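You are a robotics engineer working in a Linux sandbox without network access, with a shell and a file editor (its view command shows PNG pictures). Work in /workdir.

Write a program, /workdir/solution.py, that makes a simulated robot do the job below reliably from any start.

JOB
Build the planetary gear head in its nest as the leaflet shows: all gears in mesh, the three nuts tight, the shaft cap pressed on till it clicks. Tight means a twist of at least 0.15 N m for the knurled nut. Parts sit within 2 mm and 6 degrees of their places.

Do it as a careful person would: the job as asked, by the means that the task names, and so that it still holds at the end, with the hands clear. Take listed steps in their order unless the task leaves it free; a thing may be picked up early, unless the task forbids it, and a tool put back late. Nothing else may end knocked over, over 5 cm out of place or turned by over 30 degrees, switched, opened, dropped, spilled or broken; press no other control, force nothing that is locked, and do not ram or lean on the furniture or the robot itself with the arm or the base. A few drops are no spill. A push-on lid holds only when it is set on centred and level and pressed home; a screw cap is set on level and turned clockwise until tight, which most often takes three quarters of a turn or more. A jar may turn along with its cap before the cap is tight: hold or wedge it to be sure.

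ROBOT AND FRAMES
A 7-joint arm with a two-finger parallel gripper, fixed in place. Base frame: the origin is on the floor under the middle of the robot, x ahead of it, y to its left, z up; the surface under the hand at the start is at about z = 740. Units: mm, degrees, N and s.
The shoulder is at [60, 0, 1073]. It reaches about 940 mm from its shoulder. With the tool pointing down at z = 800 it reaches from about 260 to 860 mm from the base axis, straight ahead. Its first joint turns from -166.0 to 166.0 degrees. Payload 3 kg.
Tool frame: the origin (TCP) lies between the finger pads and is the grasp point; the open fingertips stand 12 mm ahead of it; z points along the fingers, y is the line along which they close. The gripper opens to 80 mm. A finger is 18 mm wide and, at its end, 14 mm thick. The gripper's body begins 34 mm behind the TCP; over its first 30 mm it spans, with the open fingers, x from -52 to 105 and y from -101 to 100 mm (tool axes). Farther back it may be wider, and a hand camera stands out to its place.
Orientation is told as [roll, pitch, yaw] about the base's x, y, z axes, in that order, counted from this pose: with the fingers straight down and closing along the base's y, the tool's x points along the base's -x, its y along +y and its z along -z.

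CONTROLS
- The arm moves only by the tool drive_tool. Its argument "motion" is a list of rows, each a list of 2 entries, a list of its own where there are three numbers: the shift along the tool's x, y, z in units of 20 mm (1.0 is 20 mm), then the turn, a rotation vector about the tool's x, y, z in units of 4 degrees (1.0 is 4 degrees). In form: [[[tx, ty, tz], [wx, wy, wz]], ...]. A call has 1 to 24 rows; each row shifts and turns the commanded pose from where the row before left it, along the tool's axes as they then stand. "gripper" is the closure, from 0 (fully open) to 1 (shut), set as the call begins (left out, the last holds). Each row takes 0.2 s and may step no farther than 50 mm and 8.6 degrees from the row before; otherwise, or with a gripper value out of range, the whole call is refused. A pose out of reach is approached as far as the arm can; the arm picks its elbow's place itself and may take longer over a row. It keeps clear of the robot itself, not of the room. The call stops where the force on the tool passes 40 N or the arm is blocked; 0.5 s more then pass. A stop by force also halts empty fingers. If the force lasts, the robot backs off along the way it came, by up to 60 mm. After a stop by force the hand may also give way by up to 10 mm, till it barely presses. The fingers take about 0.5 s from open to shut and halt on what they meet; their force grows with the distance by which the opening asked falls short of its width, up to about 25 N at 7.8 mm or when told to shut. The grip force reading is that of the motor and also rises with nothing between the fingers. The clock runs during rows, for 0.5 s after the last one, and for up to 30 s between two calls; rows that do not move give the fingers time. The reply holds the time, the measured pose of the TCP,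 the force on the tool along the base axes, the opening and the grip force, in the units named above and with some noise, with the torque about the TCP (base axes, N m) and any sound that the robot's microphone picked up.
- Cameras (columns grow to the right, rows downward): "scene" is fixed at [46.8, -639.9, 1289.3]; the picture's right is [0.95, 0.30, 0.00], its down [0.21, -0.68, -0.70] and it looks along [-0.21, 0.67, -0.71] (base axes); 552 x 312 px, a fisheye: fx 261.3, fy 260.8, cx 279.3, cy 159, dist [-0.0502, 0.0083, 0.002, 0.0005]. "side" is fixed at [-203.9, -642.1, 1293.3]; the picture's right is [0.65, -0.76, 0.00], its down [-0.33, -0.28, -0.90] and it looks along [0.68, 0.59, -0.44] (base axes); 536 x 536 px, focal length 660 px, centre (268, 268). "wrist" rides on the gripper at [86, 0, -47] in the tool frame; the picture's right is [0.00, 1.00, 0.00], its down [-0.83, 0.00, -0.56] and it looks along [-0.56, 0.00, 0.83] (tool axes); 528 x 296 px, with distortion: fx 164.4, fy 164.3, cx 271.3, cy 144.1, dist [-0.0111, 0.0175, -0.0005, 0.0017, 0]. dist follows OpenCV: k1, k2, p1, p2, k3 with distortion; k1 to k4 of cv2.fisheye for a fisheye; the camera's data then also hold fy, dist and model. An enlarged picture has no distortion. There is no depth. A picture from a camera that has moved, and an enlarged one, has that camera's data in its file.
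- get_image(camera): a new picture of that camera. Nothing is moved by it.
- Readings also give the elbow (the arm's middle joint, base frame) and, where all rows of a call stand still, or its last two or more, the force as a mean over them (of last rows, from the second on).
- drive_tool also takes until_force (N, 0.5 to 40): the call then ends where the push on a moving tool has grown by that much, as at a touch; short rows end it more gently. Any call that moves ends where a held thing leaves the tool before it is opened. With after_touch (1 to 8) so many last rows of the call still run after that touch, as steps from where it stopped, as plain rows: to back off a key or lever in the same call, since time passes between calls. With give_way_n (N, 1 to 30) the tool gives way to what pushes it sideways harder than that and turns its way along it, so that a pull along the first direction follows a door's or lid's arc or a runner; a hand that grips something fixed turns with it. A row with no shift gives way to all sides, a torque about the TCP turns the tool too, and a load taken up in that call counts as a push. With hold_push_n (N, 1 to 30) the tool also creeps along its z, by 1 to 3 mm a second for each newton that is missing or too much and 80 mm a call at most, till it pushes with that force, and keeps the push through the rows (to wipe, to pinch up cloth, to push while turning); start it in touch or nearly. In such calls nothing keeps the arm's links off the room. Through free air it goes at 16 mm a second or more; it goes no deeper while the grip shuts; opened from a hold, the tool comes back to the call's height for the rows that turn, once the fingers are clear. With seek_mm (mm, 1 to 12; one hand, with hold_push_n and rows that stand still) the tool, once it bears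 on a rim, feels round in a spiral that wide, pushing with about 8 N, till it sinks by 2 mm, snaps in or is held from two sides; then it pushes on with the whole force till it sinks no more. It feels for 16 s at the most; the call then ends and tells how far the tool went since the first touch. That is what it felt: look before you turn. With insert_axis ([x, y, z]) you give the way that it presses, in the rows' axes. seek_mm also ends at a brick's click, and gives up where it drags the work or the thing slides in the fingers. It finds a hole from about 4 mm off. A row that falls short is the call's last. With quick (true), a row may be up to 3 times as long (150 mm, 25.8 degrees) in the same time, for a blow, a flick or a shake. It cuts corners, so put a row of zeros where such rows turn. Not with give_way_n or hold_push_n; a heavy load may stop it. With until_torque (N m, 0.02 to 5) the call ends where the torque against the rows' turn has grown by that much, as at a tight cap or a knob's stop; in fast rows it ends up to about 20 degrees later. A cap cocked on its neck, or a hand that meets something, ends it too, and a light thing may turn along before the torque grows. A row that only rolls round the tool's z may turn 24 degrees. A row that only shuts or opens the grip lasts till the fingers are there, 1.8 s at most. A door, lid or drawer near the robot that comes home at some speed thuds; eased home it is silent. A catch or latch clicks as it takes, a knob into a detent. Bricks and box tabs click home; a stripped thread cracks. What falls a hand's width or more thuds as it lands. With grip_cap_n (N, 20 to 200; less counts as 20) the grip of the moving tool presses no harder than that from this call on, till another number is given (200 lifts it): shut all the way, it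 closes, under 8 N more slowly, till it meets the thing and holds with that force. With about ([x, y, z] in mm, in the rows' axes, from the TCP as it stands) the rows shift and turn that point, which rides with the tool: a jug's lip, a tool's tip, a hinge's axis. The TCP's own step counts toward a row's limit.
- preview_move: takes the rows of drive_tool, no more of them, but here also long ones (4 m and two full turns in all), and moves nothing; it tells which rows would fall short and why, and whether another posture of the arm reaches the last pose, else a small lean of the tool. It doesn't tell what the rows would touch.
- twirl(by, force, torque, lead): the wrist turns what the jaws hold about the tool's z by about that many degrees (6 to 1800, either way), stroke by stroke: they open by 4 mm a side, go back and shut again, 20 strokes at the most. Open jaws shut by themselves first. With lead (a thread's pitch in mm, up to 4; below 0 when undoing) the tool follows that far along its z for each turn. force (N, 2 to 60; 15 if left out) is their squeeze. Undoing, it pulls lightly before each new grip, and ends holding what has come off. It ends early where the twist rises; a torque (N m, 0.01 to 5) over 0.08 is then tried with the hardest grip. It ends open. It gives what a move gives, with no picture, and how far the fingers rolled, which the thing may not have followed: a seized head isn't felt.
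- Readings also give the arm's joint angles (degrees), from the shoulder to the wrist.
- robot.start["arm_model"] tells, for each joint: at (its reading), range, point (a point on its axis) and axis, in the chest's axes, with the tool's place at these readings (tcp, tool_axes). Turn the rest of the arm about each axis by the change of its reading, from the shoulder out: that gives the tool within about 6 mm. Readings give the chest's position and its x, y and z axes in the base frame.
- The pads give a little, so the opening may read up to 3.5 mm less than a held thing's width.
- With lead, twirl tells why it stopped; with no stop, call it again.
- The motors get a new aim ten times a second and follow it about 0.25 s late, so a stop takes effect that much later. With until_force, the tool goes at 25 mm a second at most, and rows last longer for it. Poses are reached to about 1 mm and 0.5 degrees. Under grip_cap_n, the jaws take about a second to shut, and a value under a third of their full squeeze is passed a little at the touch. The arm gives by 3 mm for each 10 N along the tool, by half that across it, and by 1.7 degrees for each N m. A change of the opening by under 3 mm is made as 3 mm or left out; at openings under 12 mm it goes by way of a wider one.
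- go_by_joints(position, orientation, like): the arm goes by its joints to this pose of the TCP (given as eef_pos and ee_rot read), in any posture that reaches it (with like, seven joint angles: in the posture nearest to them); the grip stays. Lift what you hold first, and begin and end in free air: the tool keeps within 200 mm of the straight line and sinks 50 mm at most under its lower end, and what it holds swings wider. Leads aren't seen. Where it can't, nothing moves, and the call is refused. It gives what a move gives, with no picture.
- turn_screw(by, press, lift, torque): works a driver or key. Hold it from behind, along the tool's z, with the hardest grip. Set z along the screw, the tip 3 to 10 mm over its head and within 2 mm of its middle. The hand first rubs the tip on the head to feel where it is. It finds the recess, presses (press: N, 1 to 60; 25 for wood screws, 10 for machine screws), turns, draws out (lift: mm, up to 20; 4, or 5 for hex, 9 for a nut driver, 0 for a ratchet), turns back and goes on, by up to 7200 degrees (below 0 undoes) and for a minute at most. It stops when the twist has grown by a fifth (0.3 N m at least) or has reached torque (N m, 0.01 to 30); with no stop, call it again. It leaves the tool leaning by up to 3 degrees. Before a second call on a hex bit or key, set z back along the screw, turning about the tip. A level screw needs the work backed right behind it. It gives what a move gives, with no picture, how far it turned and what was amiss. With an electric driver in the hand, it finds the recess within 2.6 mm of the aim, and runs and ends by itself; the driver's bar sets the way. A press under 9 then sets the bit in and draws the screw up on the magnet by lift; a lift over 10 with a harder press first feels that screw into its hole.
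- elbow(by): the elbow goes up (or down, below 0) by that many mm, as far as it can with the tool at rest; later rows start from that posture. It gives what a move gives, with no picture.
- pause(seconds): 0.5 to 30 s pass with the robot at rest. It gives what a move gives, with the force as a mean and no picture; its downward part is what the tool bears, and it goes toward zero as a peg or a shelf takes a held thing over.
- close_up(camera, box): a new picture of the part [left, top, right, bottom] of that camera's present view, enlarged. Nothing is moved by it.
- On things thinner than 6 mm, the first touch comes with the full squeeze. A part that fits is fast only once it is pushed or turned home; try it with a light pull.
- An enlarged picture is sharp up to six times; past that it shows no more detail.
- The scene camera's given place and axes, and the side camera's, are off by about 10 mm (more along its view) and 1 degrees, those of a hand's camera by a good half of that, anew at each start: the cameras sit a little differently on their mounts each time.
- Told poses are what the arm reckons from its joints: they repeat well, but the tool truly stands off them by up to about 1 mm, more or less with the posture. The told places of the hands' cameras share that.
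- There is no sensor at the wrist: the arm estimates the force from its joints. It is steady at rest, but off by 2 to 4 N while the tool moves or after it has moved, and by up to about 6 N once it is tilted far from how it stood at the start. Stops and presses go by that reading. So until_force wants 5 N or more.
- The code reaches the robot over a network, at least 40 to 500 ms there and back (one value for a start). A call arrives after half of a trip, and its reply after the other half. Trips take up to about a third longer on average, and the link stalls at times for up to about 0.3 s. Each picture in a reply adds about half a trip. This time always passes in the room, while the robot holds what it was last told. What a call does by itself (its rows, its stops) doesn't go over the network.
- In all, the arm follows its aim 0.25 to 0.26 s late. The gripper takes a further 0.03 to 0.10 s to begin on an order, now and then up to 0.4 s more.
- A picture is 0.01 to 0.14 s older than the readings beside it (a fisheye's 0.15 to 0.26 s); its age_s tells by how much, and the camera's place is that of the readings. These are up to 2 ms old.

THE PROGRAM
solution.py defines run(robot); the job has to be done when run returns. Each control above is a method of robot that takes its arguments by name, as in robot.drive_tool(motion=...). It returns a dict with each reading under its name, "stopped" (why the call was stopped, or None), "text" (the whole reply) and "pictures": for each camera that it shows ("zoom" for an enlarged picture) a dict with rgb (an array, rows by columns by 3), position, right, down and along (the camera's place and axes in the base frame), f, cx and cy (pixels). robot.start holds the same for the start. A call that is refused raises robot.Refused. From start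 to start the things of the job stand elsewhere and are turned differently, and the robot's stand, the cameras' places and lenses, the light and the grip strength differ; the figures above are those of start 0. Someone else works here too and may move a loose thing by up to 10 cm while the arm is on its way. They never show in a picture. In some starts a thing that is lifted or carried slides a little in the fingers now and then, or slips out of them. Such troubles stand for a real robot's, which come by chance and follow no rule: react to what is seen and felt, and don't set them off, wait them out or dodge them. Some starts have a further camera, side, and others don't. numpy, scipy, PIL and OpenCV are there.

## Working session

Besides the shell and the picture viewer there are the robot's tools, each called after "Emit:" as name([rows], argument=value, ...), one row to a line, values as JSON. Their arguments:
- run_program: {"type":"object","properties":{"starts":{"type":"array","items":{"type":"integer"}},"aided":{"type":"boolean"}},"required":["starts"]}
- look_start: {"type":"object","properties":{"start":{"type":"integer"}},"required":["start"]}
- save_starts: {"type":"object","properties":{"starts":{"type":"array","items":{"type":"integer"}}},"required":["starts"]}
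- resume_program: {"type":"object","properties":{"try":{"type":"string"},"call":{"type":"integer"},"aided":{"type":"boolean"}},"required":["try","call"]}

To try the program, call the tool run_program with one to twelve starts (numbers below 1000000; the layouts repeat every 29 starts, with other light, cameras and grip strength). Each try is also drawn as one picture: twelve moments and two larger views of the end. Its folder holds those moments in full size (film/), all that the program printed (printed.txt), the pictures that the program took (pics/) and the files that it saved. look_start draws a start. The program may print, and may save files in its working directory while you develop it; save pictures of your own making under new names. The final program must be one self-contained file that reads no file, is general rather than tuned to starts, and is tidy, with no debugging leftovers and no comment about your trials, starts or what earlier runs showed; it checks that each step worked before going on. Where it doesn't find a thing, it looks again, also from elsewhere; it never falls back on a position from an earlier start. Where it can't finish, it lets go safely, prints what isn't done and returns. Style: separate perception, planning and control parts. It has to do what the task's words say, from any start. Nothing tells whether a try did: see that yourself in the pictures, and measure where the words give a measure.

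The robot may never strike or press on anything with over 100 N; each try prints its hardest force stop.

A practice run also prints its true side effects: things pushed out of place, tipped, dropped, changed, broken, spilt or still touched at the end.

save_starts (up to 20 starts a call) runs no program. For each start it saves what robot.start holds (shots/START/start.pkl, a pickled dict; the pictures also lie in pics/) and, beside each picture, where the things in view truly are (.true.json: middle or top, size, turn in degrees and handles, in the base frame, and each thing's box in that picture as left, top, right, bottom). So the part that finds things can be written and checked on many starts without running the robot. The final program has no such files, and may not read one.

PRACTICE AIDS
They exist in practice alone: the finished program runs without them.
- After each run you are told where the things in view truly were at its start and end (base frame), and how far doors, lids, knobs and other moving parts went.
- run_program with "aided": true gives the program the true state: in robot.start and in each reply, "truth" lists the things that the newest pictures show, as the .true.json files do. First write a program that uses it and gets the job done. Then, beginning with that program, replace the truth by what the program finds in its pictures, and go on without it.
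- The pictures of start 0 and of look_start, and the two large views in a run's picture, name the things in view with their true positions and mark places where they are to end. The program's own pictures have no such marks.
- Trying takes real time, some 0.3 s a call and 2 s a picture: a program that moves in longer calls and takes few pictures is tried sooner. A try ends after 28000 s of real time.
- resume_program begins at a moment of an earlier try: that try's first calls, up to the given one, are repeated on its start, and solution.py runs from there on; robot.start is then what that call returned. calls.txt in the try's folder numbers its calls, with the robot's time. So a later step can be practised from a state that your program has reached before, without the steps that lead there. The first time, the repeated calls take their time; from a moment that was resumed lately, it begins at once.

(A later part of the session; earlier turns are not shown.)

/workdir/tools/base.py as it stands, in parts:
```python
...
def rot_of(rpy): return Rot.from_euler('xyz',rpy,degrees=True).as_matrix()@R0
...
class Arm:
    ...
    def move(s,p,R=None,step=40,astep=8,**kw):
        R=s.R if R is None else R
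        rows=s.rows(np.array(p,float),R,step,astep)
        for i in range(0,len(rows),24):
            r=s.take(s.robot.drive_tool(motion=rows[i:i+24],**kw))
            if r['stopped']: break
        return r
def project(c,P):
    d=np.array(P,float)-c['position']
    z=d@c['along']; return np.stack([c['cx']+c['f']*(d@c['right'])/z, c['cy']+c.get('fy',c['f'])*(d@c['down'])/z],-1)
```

Emit:
run_program(starts=[0])

```text
start 0: the program ran to its end; ended at 7 s after 31 calls; force stops 0; side effects: none; picture: runs/005_start0/film.png
truly, at the start (base frame, mm): output flange middle [599.0, 150.0, 776.0], turned -176.0 degrees; gear head bearing middle [608.0, 494.0, 745.0], turned -171.0 degrees; gear head bearing middle [346.0, 146.0, 745.0], turned -129.0 degrees; output carrier middle [467.0, -22.0, 772.0], turned -102.0 degrees; stage carrier middle [379.0, -74.0, 755.0], turned 158.0 degrees; tall ring gear middle [485.0, 233.0, 755.0], turned 85.0 degrees; short ring gear middle [583.0, -66.0, 749.0], turned 8.0 degrees; steel planet gear middle [382.0, 332.0, 746.0], turned 1.0 degrees; steel planet gear middle [553.0, 569.0, 746.0], turned 71.0 degrees; steel planet gear middle [659.0, 409.0, 746.0], turned -26.0 degrees; nylon planet gear middle [490.0, -404.0, 746.0], turned 29.0 degrees; nylon planet gear middle [600.0, 57.0, 746.0], turned -104.0 degrees; nylon planet gear middle [301.0, -256.0, 746.0], turned -103.0 degrees; input pinion middle [450.0, -201.0, 763.0], turned 115.0 degrees; input flange middle [592.0, -289.0, 749.0], turned -148.0 degrees; knurled nut middle [285.0, -182.0, 748.0], turned 165.0 degrees
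truly, at the end (base frame, mm): output flange middle [599.0, 150.0, 776.0], turned -176.0 degrees; gear head bearing middle [608.0, 494.0, 745.0], turned -171.0 degrees; gear head bearing middle [346.0, 146.0, 745.0], turned -129.0 degrees; output carrier middle [467.0, -22.0, 772.0], turned -102.0 degrees; stage carrier middle [379.0, -74.0, 755.0], turned 158.0 degrees; tall ring gear middle [485.0, 233.0, 755.0], turned 85.0 degrees; short ring gear middle [583.0, -66.0, 749.0], turned 8.0 degrees; steel planet gear middle [382.0, 332.0, 746.0], turned 1.0 degrees; steel planet gear middle [553.0, 569.0, 746.0], turned 71.0 degrees; steel planet gear middle [659.0, 409.0, 746.0], turned -26.0 degrees; nylon planet gear middle [490.0, -404.0, 746.0], turned 29.0 degrees; nylon planet gear middle [600.0, 57.0, 746.0], turned -104.0 degrees; nylon planet gear middle [301.0, -256.0, 746.0], turned -103.0 degrees; input pinion middle [450.0, -201.0, 763.0], turned 115.0 degrees; input flange middle [592.0, -289.0, 749.0], turned -148.0 degrees; knurled nut middle [285.0, -182.0, 748.0], turned 165.0 degrees
t: 1.8
eef_pos: [399.4, -99.6, 1149.3]
ee_rot: [0.1, -0.3, 0.0]
force: [3.6, -1.5, -1.6]
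wrist_torque: [0.21, 0.36, -0.02]
grip_width: 80.0
grip_force: 0.0
joint angles: [-6.9, -37.9, -7.7, 142.2, -4.7, 75.3, -11.8]
elbow: [-69.8, 5.0, 1371.9]
joints allow a turn about the tool's z of: [200.0, -250.0]
chest position: [0.2, -0.2, 1072.9]
chest axes: [[1.0, 0.0, -0.0001], [0.0, 1.0, 0.0], [0.0001, 0.0, 1.0]]
dict_keys(['stopped', 'text', 't', 'eef_pos', 'ee_rot', 'force', 'wrist_torque', 'grip_width', 'grip_force', 'joint angles', 'elbow', "joints allow a turn about the tool's z of", 'chest position', 'chest axes', 'pictures'])
dict_keys([])
t: 5.2
eef_pos: [599.3, 68.1, 929.2]
ee_rot: [-0.1, -14.4, -0.2]
force: [-1.3, -1.3, 1.1]
wrist_torque: [0.03, -0.18, -0.05]
grip_width: 80.0
grip_force: 0.0
joint angles: [2.4, 7.1, 4.6, 138.1, -7.0, 20.6, 13.4]
elbow: [179.9, 12.0, 1376.0]
joints allow a turn about the tool's z of: [110.0, -230.0]
chest position: [-0.1, -0.2, 1072.9]
chest axes: [[1.0, 0.0, 0.0002], [0.0, 1.0, 0.0], [-0.0002, 0.0, 1.0]]
```

```bash
cd /workdir; cat > tools/mont.py <<'E'
import sys, cv2, numpy as np
# usage: mont.py out cols scale files...
out=sys.argv[1]; cols=int(sys.argv[2]); sc=float(sys.argv[3]); fs=sys.argv[4:]
ims=[cv2.imread(f) for f in fs]
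H=max(i.shape[0] for i in ims); W=max(i.shape[1] for i in ims)
o=[]
for f,i in zip(fs,ims):
    c=np.zeros((H,W,3),np.uint8); c[:i.shape[0],:i.shape[1]]=i
    c=cv2.resize(c,None,fx=sc,fy=sc,interpolation=cv2.INTER_CUBIC if sc>1 else cv2.INTER_AREA)
    cv2.putText(c,f.split('/')[-1][:-4],(3,14),0,0.5,(0,255,255),1)
    o.append(c)
while len(o)%cols: o.append(np.zeros_like(o[0]))
cv2.imwrite(out,np.vstack([np.hstack(o[i:i+cols]) for i in range(0,len(o),cols)]))
E
ls runs/005_start0/pics | grep png | tr '\n' ' '; P=runs/005_start0/pics; python3 tools/mont.py view/a.png 4 0.9 $(ls $P/*zoom.png | head -12);  python3 tools/mont.py view/b.png 4 1 $(ls $P/*zoom.png | tail -16)
```

```text
000_scene.png 000_side.png 000_wrist.png 002_zoom.png 003_zoom.png 004_zoom.png 005_zoom.png 006_zoom.png 007_zoom.png 008_zoom.png 009_zoom.png 010_zoom.png 011_zoom.png 012_zoom.png 013_zoom.png 016_wrist.png 017_zoom.png 018_zoom.png 019_zoom.png 020_zoom.png 021_zoom.png 022_zoom.png 023_zoom.png 024_zoom.png 025_zoom.png 026_zoom.png 027_zoom.png 028_zoom.png 029_zoom.png 030_zoom.png 031_zoom.png 032_zoom.png 
```

View /workdir/view/a.png

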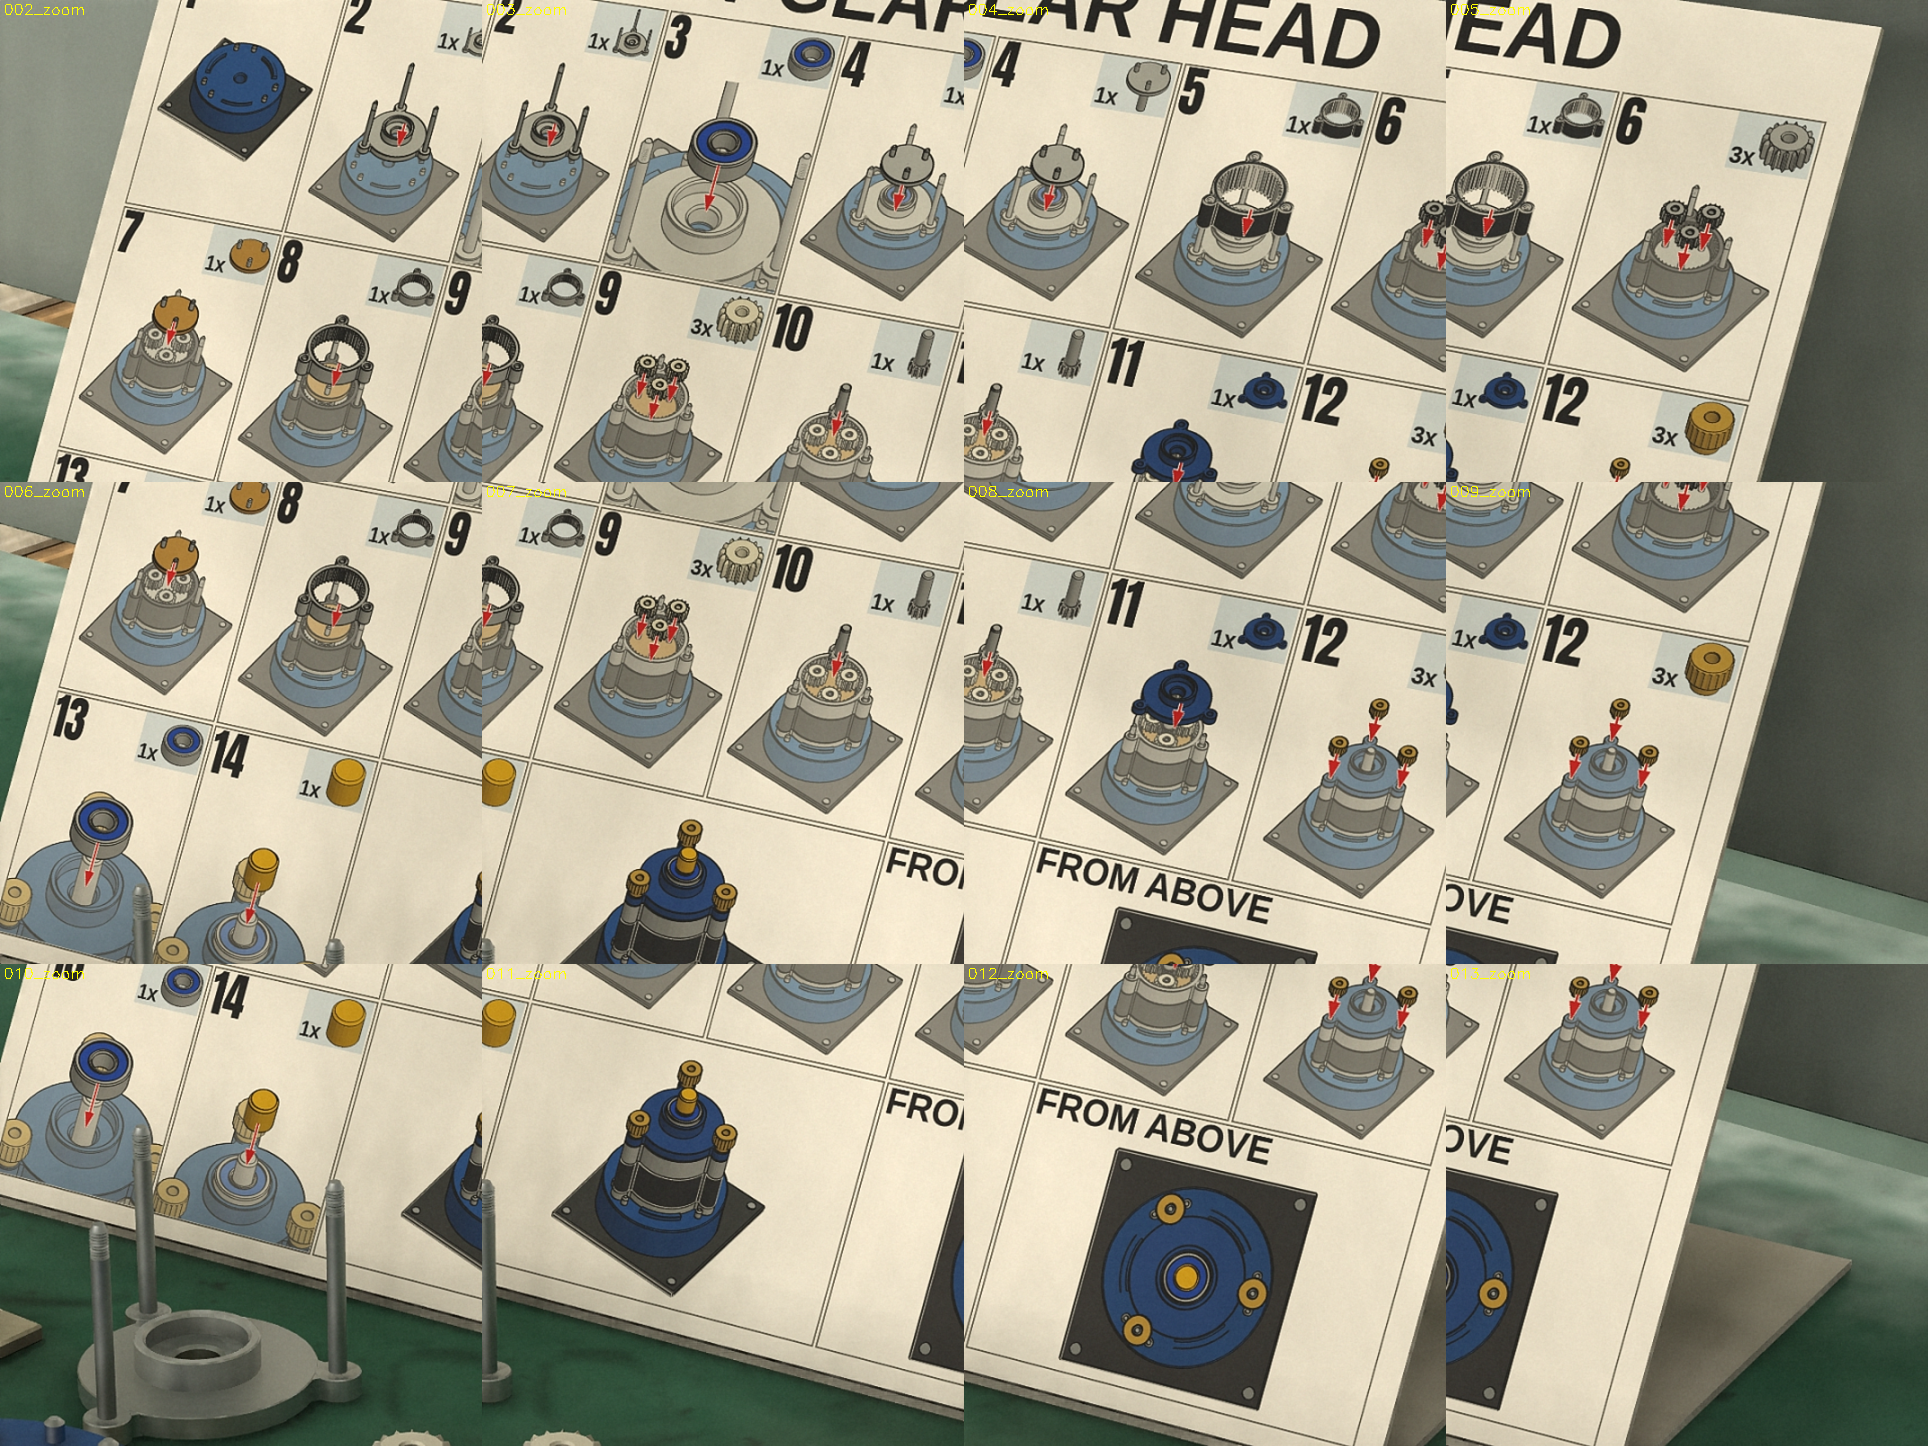

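```bash
cd /workdir; cat > tools/truths.py <<'E'
import json, glob, numpy as np, collections
def things(s):
    out={}
    for f in glob.glob(f'/workdir/shots/{s}/pics/*.true.json'):
        for t in json.load(open(f))['things']:
            out[(t['name'],tuple(t['centre']))]=t
    return list(out.values())
if __name__=='__main__':
    st=collections.defaultdict(list)
    for s in range(32):
        T=things(s)
        c=collections.Counter(t['name'] for t in T)
        r=[np.hypot(*t['centre'][:2]) for t in T]; a=[np.degrees(np.arctan2(t['centre'][1],t['centre'][0])) for t in T]
        print(s,len(T),'r %.0f-%.0f'%(min(r),max(r)),'az %.0f..%.0f'%(min(a),max(a)),'z',min(t['foot_top_z'][0] for t in T),[(t['name'],t['tilt'],t['foot_top_z']) for t in T if t['tilt']>2])
        for t in T: st[t['name']].append((tuple(t['size']),t['tilt'],tuple(t['foot_top_z']), tuple(k for k in t if k not in('name','centre','size','yaw','tilt','foot_top_z','box'))))
    for k,v in st.items(): print(k,collections.Counter(v))
E
python3 tools/truths.py
```

```text
0 16 r 338-793 az -40..46 z 740.0 []
1 16 r 445-861 az 8..92 z 740.0 []
2 16 r 332-772 az -42..41 z 709.0 [('output carrier', 64, [709.0, 808.0])]
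3 16 r 391-860 az -7..84 z 740.0 []
4 16 r 477-857 az 8..85 z 740.0 []
5 16 r 387-929 az -79..-1 z 740.0 []
6 16 r 435-803 az -0..87 z 740.0 []
7 16 r 380-829 az -39..42 z 740.0 []
8 16 r 362-917 az 16..89 z 709.0 [('output carrier', 64, [709.0, 808.0])]
9 16 r 430-861 az 15..72 z 740.0 []
10 16 r 369-777 az 4..89 z 740.0 []
11 16 r 458-884 az 13..87 z 710.0 [('output carrier', 64, [710.0, 807.0])]
12 16 r 344-893 az -44..46 z 740.0 []
13 16 r 309-811 az -47..55 z 710.0 [('output carrier', 64, [710.0, 807.0])]
14 16 r 405-766 az 5..88 z 740.0 []
15 16 r 477-803 az 13..87 z 740.0 []
16 16 r 320-803 az -45..49 z 740.0 []
17 16 r 350-928 az -34..48 z 740.0 []
18 16 r 488-892 az 11..74 z 740.0 []
19 16 r 402-817 az 2..80 z 740.0 []
20 16 r 461-913 az -31..51 z 740.0 []
21 16 r 432-909 az -36..31 z 740.0 []
22 16 r 405-847 az 16..88 z 740.0 []
23 16 r 337-874 az -44..40 z 740.0 []
24 16 r 384-865 az 6..89 z 740.0 []
25 16 r 388-867 az -2..90 z 740.0 []
26 16 r 363-835 az 6..81 z 740.0 []
27 16 r 465-854 az -32..48 z 740.0 []
28 16 r 408-880 az 15..85 z 740.0 []
29 16 r 338-793 az -40..46 z 740.0 []
30 16 r 445-861 az 8..92 z 740.0 []
31 16 r 332-772 az -42..41 z 709.0 [('output carrier', 64, [709.0, 808.0])]
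output flange Counter({((90.0, 92.0, 72.0), 0, (740.0, 812.0), ()): 19, ((90.0, 92.0, 72.0), 0, (740.0, 813.0), ()): 13})
gear head bearing Counter({((32.0, 32.0, 10.0), 0, (740.0, 750.0), ()): 64})
output carrier Counter({((56.0, 56.0, 64.0), 0, (740.0, 804.0), ()): 24, ((56.0, 56.0, 64.0), 64, (709.0, 808.0), ()): 3, ((56.0, 56.0, 64.0), 0, (746.0, 810.0), ()): 3, ((56.0, 56.0, 64.0), 64, (710.0, 807.0), ()): 2})
stage carrier Counter({((56.0, 56.0, 29.0), 0, (740.0, 769.0), ()): 32})
tall ring gear Counter({((90.0, 92.0, 31.0), 0, (740.0, 771.0), ()): 32})
short ring gear Counter({((90.0, 92.0, 19.0), 0, (740.0, 759.0), ()): 32})
steel planet gear Counter({((25.0, 25.0, 12.0), 0, (740.0, 752.0), ()): 96})
nylon planet gear Counter({((25.0, 25.0, 12.0), 0, (740.0, 752.0), ()): 96})
input pinion Counter({((20.0, 20.0, 47.0), 0, (740.0, 787.0), ()): 32})
input flange Counter({((90.0, 92.0, 18.0), 0, (740.0, 758.0), ()): 32})
knurled nut Counter({((20.0, 20.0, 16.0), 0, (740.0, 756.0), ()): 32})
```

```bash
cd /workdir; python3 tools/mont.py view/a.png 4 0.95 $(for i in 0 1 2 3 4 5 6 7 8 9 10 11; do echo shots/$i/pics/000_side.png; done)
```

```text
(no output)
```

View /workdir/view/a.png

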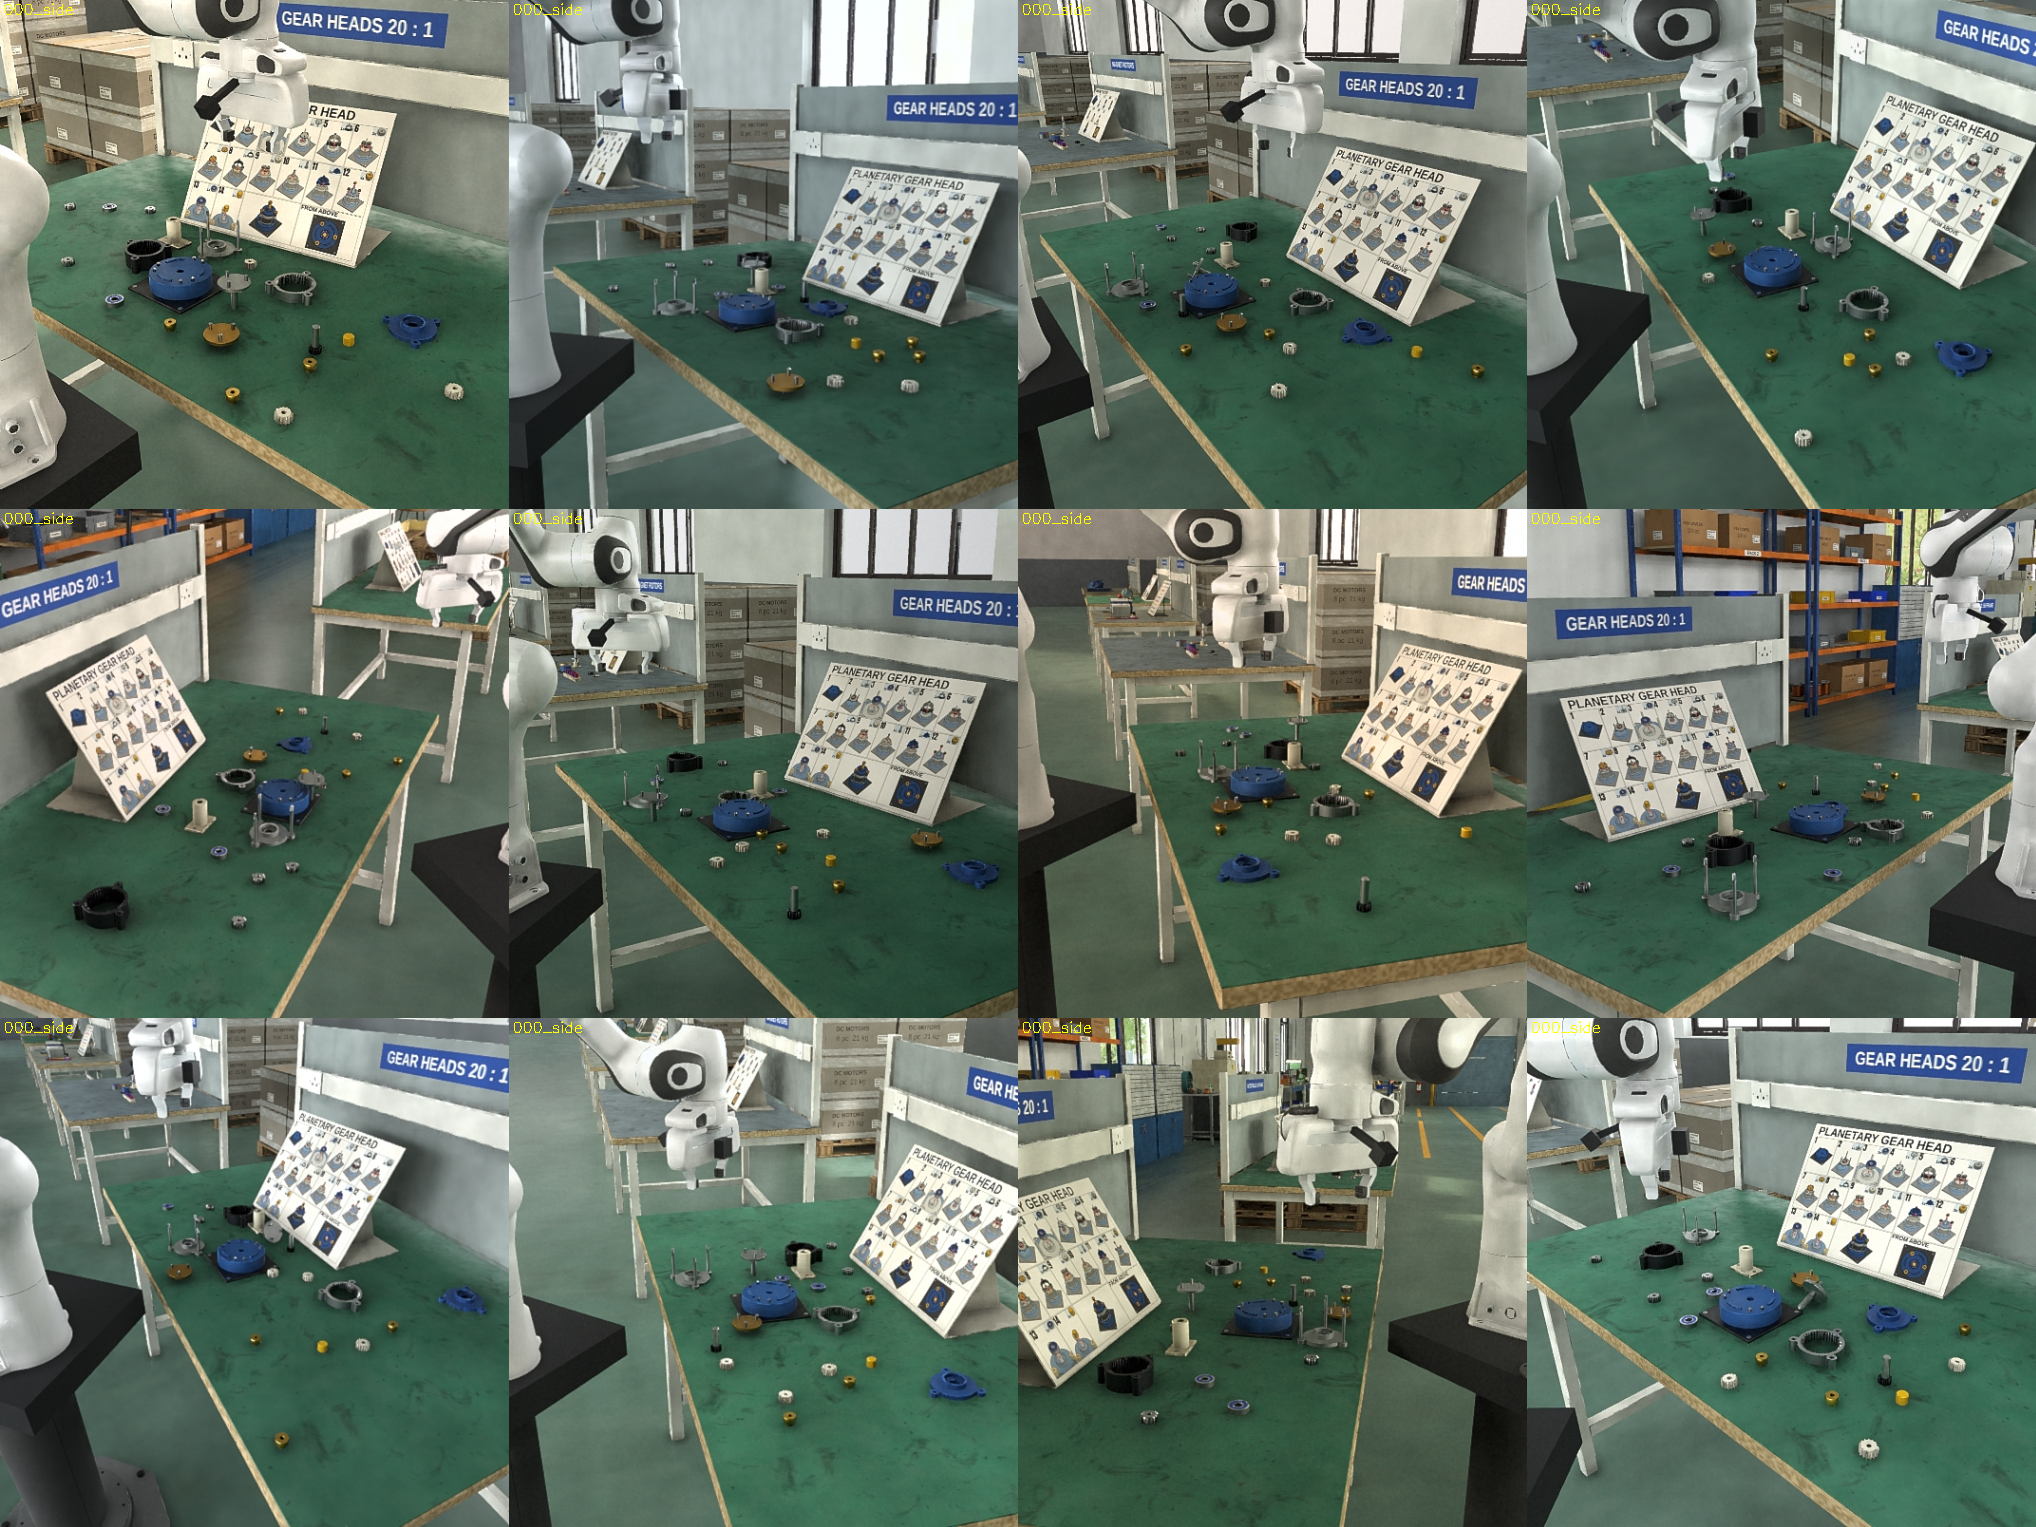

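```bash
cd /workdir; cat >> tools/base.py <<'E'
CAM=np.array([86.,0,-47])
def wrist_cam(a,start):
    """nominal wrist camera at the present pose"""
    c0=start['pictures']['wrist']; p0=np.array(start['eef_pos']); Rs=rot_of(start['ee_rot'])
    c=dict(c0); c['position']=a.p+a.R@Rs.T@(c0['position']-p0)
    for k in('right','down','along'): c[k]=a.R@Rs.T@c0[k]
    return c
def zoom_at(a,P,radius,cam='wrist',maxz=6):
    c=wrist_cam(a,a.robot.start) if cam=='wrist' else a.robot.start['pictures'][cam]
    H,W=c['rgb'].shape[:2]
    uv=project(c,P); d=(np.array(P)-c['position'])@c['along']
    h=max(radius*c['f']/d, H/2/maxz); w=h*W/H
    uv[0]=np.clip(uv[0],w,W-w); uv[1]=np.clip(uv[1],h,H-h)
    return a.robot.close_up(camera=cam,box=[float(uv[0]-w),float(uv[1]-h),float(uv[0]+w),float(uv[1]+h)])['pictures']['zoom']
E
cat tools/base.py > solution.py; cat >> solution.py <<'E'
import pickle, time
def run(robot):
    a=Arm(robot); log=[]
    def shot(tag,P,rad,cam='wrist'):
        z=zoom_at(a,P,rad,cam); log.append((tag,z,a.p.copy(),a.R.copy(),a.r['joint angles']))
    parts=dict(nest=([460,93,780],66),oflange=([599,150,765],62),bearing=([346,146,750],22),ocarrier=([467,-22,790],40),scarrier=([379,-74,757],36),
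      tall=([485,233,760],56),short=([583,-66,752],56),steel=([382,332,750],18),nylon=([301,-256,750],18),pinion=([450,-201,765],30),
      iflange=([592,-289,750],54),nut=([285,-182,750],16),cap=([504,-223,750],16),holder=([579,241,770],42))
    for n,(P,rad) in parts.items():
        P=np.array(P,float)
        az=np.degrees(np.arctan2(P[1],P[0]-60))
        for k,(yaw,dist) in enumerate(((az,25),(az+(60 if az>0 else -60),110))):
            R=rot_of([0,0,yaw]); u=R@np.array([-1.,0,0])
            zt=870 if P[0]>440 else 850
            tcp=np.array([P[0],P[1],zt])+u*(86-dist)
            a.move(tcp,R)
            shot(n+str(k),P,rad)
    # hand, seen by the side camera
    for yaw in (-50,40,130):
        a.move([380,-200,900],rot_of([0,0,yaw]))
        shot('hand%d'%yaw,a.p+[0,0,70],130,'side')
        shot('fing%d'%yaw,a.p+[0,0,10],50,'side')
    shot('wf',a.p,50)
    a.move(a.p,a.R,gripper=0.7); shot('wf2',a.p,30)
    a.move(a.p,a.R,gripper=1); shot('wf3',a.p,20); print(a.r['text'])
    shot('fingshut',a.p+[0,0,10],50,'side')
    pickle.dump(log,open('log.pkl','wb'))
E
```

```text
(no output)
```

Emit:
run_program(starts=[0])

```text
start 0: the program ran to its end; ended at 85 s after 71 calls; force stops 0; side effects: none; picture: runs/006_start0/film.png
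truly, at the start (base frame, mm): output flange middle [599.0, 150.0, 776.0], turned -176.0 degrees; gear head bearing middle [608.0, 494.0, 745.0], turned -171.0 degrees; gear head bearing middle [346.0, 146.0, 745.0], turned -129.0 degrees; output carrier middle [467.0, -22.0, 772.0], turned -102.0 degrees; stage carrier middle [379.0, -74.0, 755.0], turned 158.0 degrees; tall ring gear middle [485.0, 233.0, 755.0], turned 85.0 degrees; short ring gear middle [583.0, -66.0, 749.0], turned 8.0 degrees; steel planet gear middle [382.0, 332.0, 746.0], turned 1.0 degrees; steel planet gear middle [553.0, 569.0, 746.0], turned 71.0 degrees; steel planet gear middle [659.0, 409.0, 746.0], turned -26.0 degrees; nylon planet gear middle [490.0, -404.0, 746.0], turned 29.0 degrees; nylon planet gear middle [600.0, 57.0, 746.0], turned -104.0 degrees; nylon planet gear middle [301.0, -256.0, 746.0], turned -103.0 degrees; input pinion middle [450.0, -201.0, 763.0], turned 115.0 degrees; input flange middle [592.0, -289.0, 749.0], turned -148.0 degrees; knurled nut middle [285.0, -182.0, 748.0], turned 165.0 degrees
truly, at the end (base frame, mm): output flange middle [599.0, 150.0, 776.0], turned -176.0 degrees; gear head bearing middle [608.0, 494.0, 745.0], turned -171.0 degrees; gear head bearing middle [346.0, 146.0, 745.0], turned -129.0 degrees; output carrier middle [467.0, -22.0, 772.0], turned -102.0 degrees; stage carrier middle [379.0, -74.0, 755.0], turned 158.0 degrees; tall ring gear middle [485.0, 233.0, 755.0], turned 85.0 degrees; short ring gear middle [583.0, -66.0, 749.0], turned 8.0 degrees; steel planet gear middle [382.0, 332.0, 746.0], turned 1.0 degrees; steel planet gear middle [553.0, 569.0, 746.0], turned 71.0 degrees; steel planet gear middle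 [659.0, 409.0, 746.0], turned -26.0 degrees; nylon planet gear middle [490.0, -404.0, 746.0], turned 29.0 degrees; nylon planet gear middle [600.0, 57.0, 746.0], turned -104.0 degrees; nylon planet gear middle [301.0, -256.0, 746.0], turned -103.0 degrees; input pinion middle [450.0, -201.0, 763.0], turned 115.0 degrees; input flange middle [592.0, -289.0, 749.0], turned -148.0 degrees; knurled nut middle [285.0, -182.0, 748.0], turned 165.0 degrees
t: 84.5
eef_pos: [380.3, -200.2, 899.3]
ee_rot: [0.0, 0.1, 129.8]
force: [0.8, -1.4, 0.7]
mean force: [0.81, -1.27, 0.62]
wrist_torque: [0.15, -0.03, 0.08]
grip_width: 0.0
grip_force: 19.3
joint angles: [-136.1, 54.5, 96.4, 154.1, -67.6, 61.1, -115.6]
elbow: [-65.1, -234.1, 1264.1]
joints allow a turn about the tool's z of: [260.0, -90.0]
chest position: [0.1, -0.2, 1072.9]
chest axes: [[1.0, 0.0, 0.0], [0.0, 1.0, 0.0], [0.0, 0.0, 1.0]]
```

```bash
cd /workdir; ls runs; ls runs/006_start0
```

```text
002_start1
004_start0
005_start0
006_start0
calls.txt
film
film.png
log.pkl
pics
printed.txt
solution.py
```

```bash
cd /workdir; cat > tools/showlog.py <<'E'
import sys,pickle,cv2,numpy as np
log=pickle.load(open(sys.argv[1],'rb')); a,b=int(sys.argv[2]),int(sys.argv[3]); cols=int(sys.argv[4]); sc=float(sys.argv[5])
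o=[]
for e in log[a:b]:
    im=cv2.resize(e[1]['rgb'][...,::-1],None,fx=sc,fy=sc,interpolation=cv2.INTER_CUBIC)
    cv2.putText(im,e[0],(3,14),0,0.5,(0,255,255),1); o.append(im)
H=max(i.shape[0] for i in o); W=max(i.shape[1] for i in o)
o=[cv2.copyMakeBorder(i,0,H-i.shape[0],0,W-i.shape[1],0) for i in o]
while len(o)%cols: o.append(np.zeros_like(o[0]))
cv2.imwrite(sys.argv[6] if len(sys.argv)>6 else 'view/a.png',np.vstack([np.hstack(o[i:i+cols]) for i in range(0,len(o),cols)]))
E
python3 tools/showlog.py runs/006_start0/log.pkl 0 16 4 0.95 view/a.png;python3 tools/showlog.py runs/006_start0/log.pkl 16 28 4 0.95 view/b.png; python3 tools/showlog.py runs/006_start0/log.pkl 28 40 4 0.9 view/c.png
python3 -c "
import pickle
for e in pickle.load(open('runs/006_start0/log.pkl','rb')): print(e[0],e[2],e[4],round(e[1]['f']))"
```

```text
nest0 [518.5 107.2 869.3] [6.5, 8.3, 6.5, 143.1, -2.5, 28.8, 2.2] 286
nest1 [453.8  69.  871. ] [1.3, -1.4, 8.7, 156.5, 1.4, 24.8, -64.8] 393
oflange0 [658.  166.7 869. ] [12.9, 27.9, 2.8, 111.5, -2.1, 40.9, 1.5] 331
oflange1 [593.4 125.9 870.5] [-0.4, 18.5, 13.4, 127.7, -7.3, 34.6, -57.4] 447
bearing0 [399.5 175.  849.6] [11.9, 0.3, 15.3, 159.7, -1.0, 19.6, 1.2] 901
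bearing1 [344.7 122.3 850.3] [17.1, -9.8, 7.5, 172.1, 5.1, 17.9, -67.6] 984
ocarrier0 [528.2 -26.5 869.6] [-0.5, 8.0, -2.6, 143.4, 0.2, 29.0, 0.3] 438
ocarrier1 [455.9   0.  869.4] [3.7, -1.7, -3.8, 157.3, 0.8, 24.0, 62.4] 614
scarrier0 [439.5 -88.4 850.6] [-2.4, 1.2, -10.6, 158.0, -0.1, 21.2, -0.2] 533
scarrier1 [371.4 -51.3 849.7] [-5.8, -8.9, -4.2, 171.4, -2.5, 17.1, 65.6] 724
tall0 [538.7 263.5 869.9] [14.5, 18.3, 14.0, 128.0, -7.8, 34.5, 5.4] 378
tall1 [484.  208.9 870. ] [1.9, 9.1, 23.4, 142.8, -7.3, 29.1, -57.4] 504
short0 [642.7 -74.5 869.2] [-6.2, 23.2, -1.1, 119.3, 0.6, 37.4, -0.3] 396
short1 [573.1 -44.5 869.8] [5.8, 13.9, -10.4, 134.9, 5.0, 31.0, 58.9] 520
steel0 [423.1 375.5 851.6] [26.5, 18.3, 18.6, 132.6, -11.2, 31.0, 7.7] 984
steel1 [388.  308.4 849.4] [11.4, 10.2, 29.9, 147.0, -11.6, 24.4, -54.6] 986
nylon0 [ 338.6 -299.8  850.2] [-41.5, 3.6, -5.4, 154.7, 0.7, 21.6, -0.4] 983
nylon1 [ 308.8 -232.7  850. ] [-39.8, -5.3, -3.6, 167.0, -1.6, 18.2, 64.8] 986
pinion0 [ 504.3 -228.1  870.8] [-36.4, 11.9, 8.9, 137.4, -3.4, 31.3, 2.2] 694
pinion1 [ 448.3 -177.7  869.6] [-28.9, 2.4, 4.2, 151.6, -0.2, 25.9, 63.0] 918
iflange0 [ 645.8 -318.2  870. ] [-37.7, 34.9, 10.3, 99.9, -8.2, 46.0, 4.7] 416
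iflange1 [ 591.8 -264.2  870.4] [-25.8, 23.8, -0.6, 118.5, 0.6, 37.1, 61.8] 547
nut0 [ 332.5 -219.9  851.2] [-37.3, -4.2, -1.7, 164.9, -0.7, 19.7, 0.5] 984
nut1 [ 289.1 -158.5  849.9] [-83.1, -25.0, 66.3, 173.7, 55.2, 28.2, 28.6] 985
cap0 [ 559.6 -250.1  870.6] [-151.3, -34.2, 124.0, 122.8, 41.5, 44.8, -27.8] 984
cap1 [ 502.  -198.6  869.4] [-129.0, -34.7, 108.2, 137.2, 51.8, 42.9, 27.0] 984
holder0 [633.6 267.9 870.5] [-116.5, -38.4, 137.7, 106.7, 34.3, 48.5, -21.4] 479
holder1 [577.3 215.9 870.6] [-117.8, -25.3, 140.7, 124.3, 26.2, 38.3, -80.4] 646
hand-50 [ 378.8 -199.7  901.3] [-150.6, 23.2, 112.0, 158.2, -37.3, 36.9, 44.5] 1644
fing-50 [ 378.8 -199.7  901.3] [-150.6, 23.2, 112.0, 158.2, -37.3, 36.9, 44.5] 3959
hand40 [ 380.5 -199.5  900.7] [-139.8, 38.7, 100.1, 155.6, -55.8, 48.4, -32.9] 1647
fing40 [ 380.5 -199.5  900.7] [-139.8, 38.7, 100.1, 155.6, -55.8, 48.4, -32.9] 3959
hand130 [ 380.3 -199.8  899.3] [-136.1, 54.6, 96.4, 154.1, -67.6, 61.2, -115.7] 1648
fing130 [ 380.3 -199.8  899.3] [-136.1, 54.6, 96.4, 154.1, -67.6, 61.2, -115.7] 3959
wf [ 380.3 -199.8  899.3] [-136.1, 54.6, 96.4, 154.1, -67.6, 61.2, -115.7] 257
wf2 [ 380.3 -200.2  899.3] [-136.1, 54.5, 96.4, 154.1, -67.6, 61.1, -115.6] 428
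wf3 [ 380.3 -200.2  899.3] [-136.1, 54.5, 96.4, 154.1, -67.6, 61.1, -115.6] 641
fingshut [ 380.3 -200.2  899.3] [-136.1, 54.5, 96.4, 154.1, -67.6, 61.1, -115.6] 3954
```

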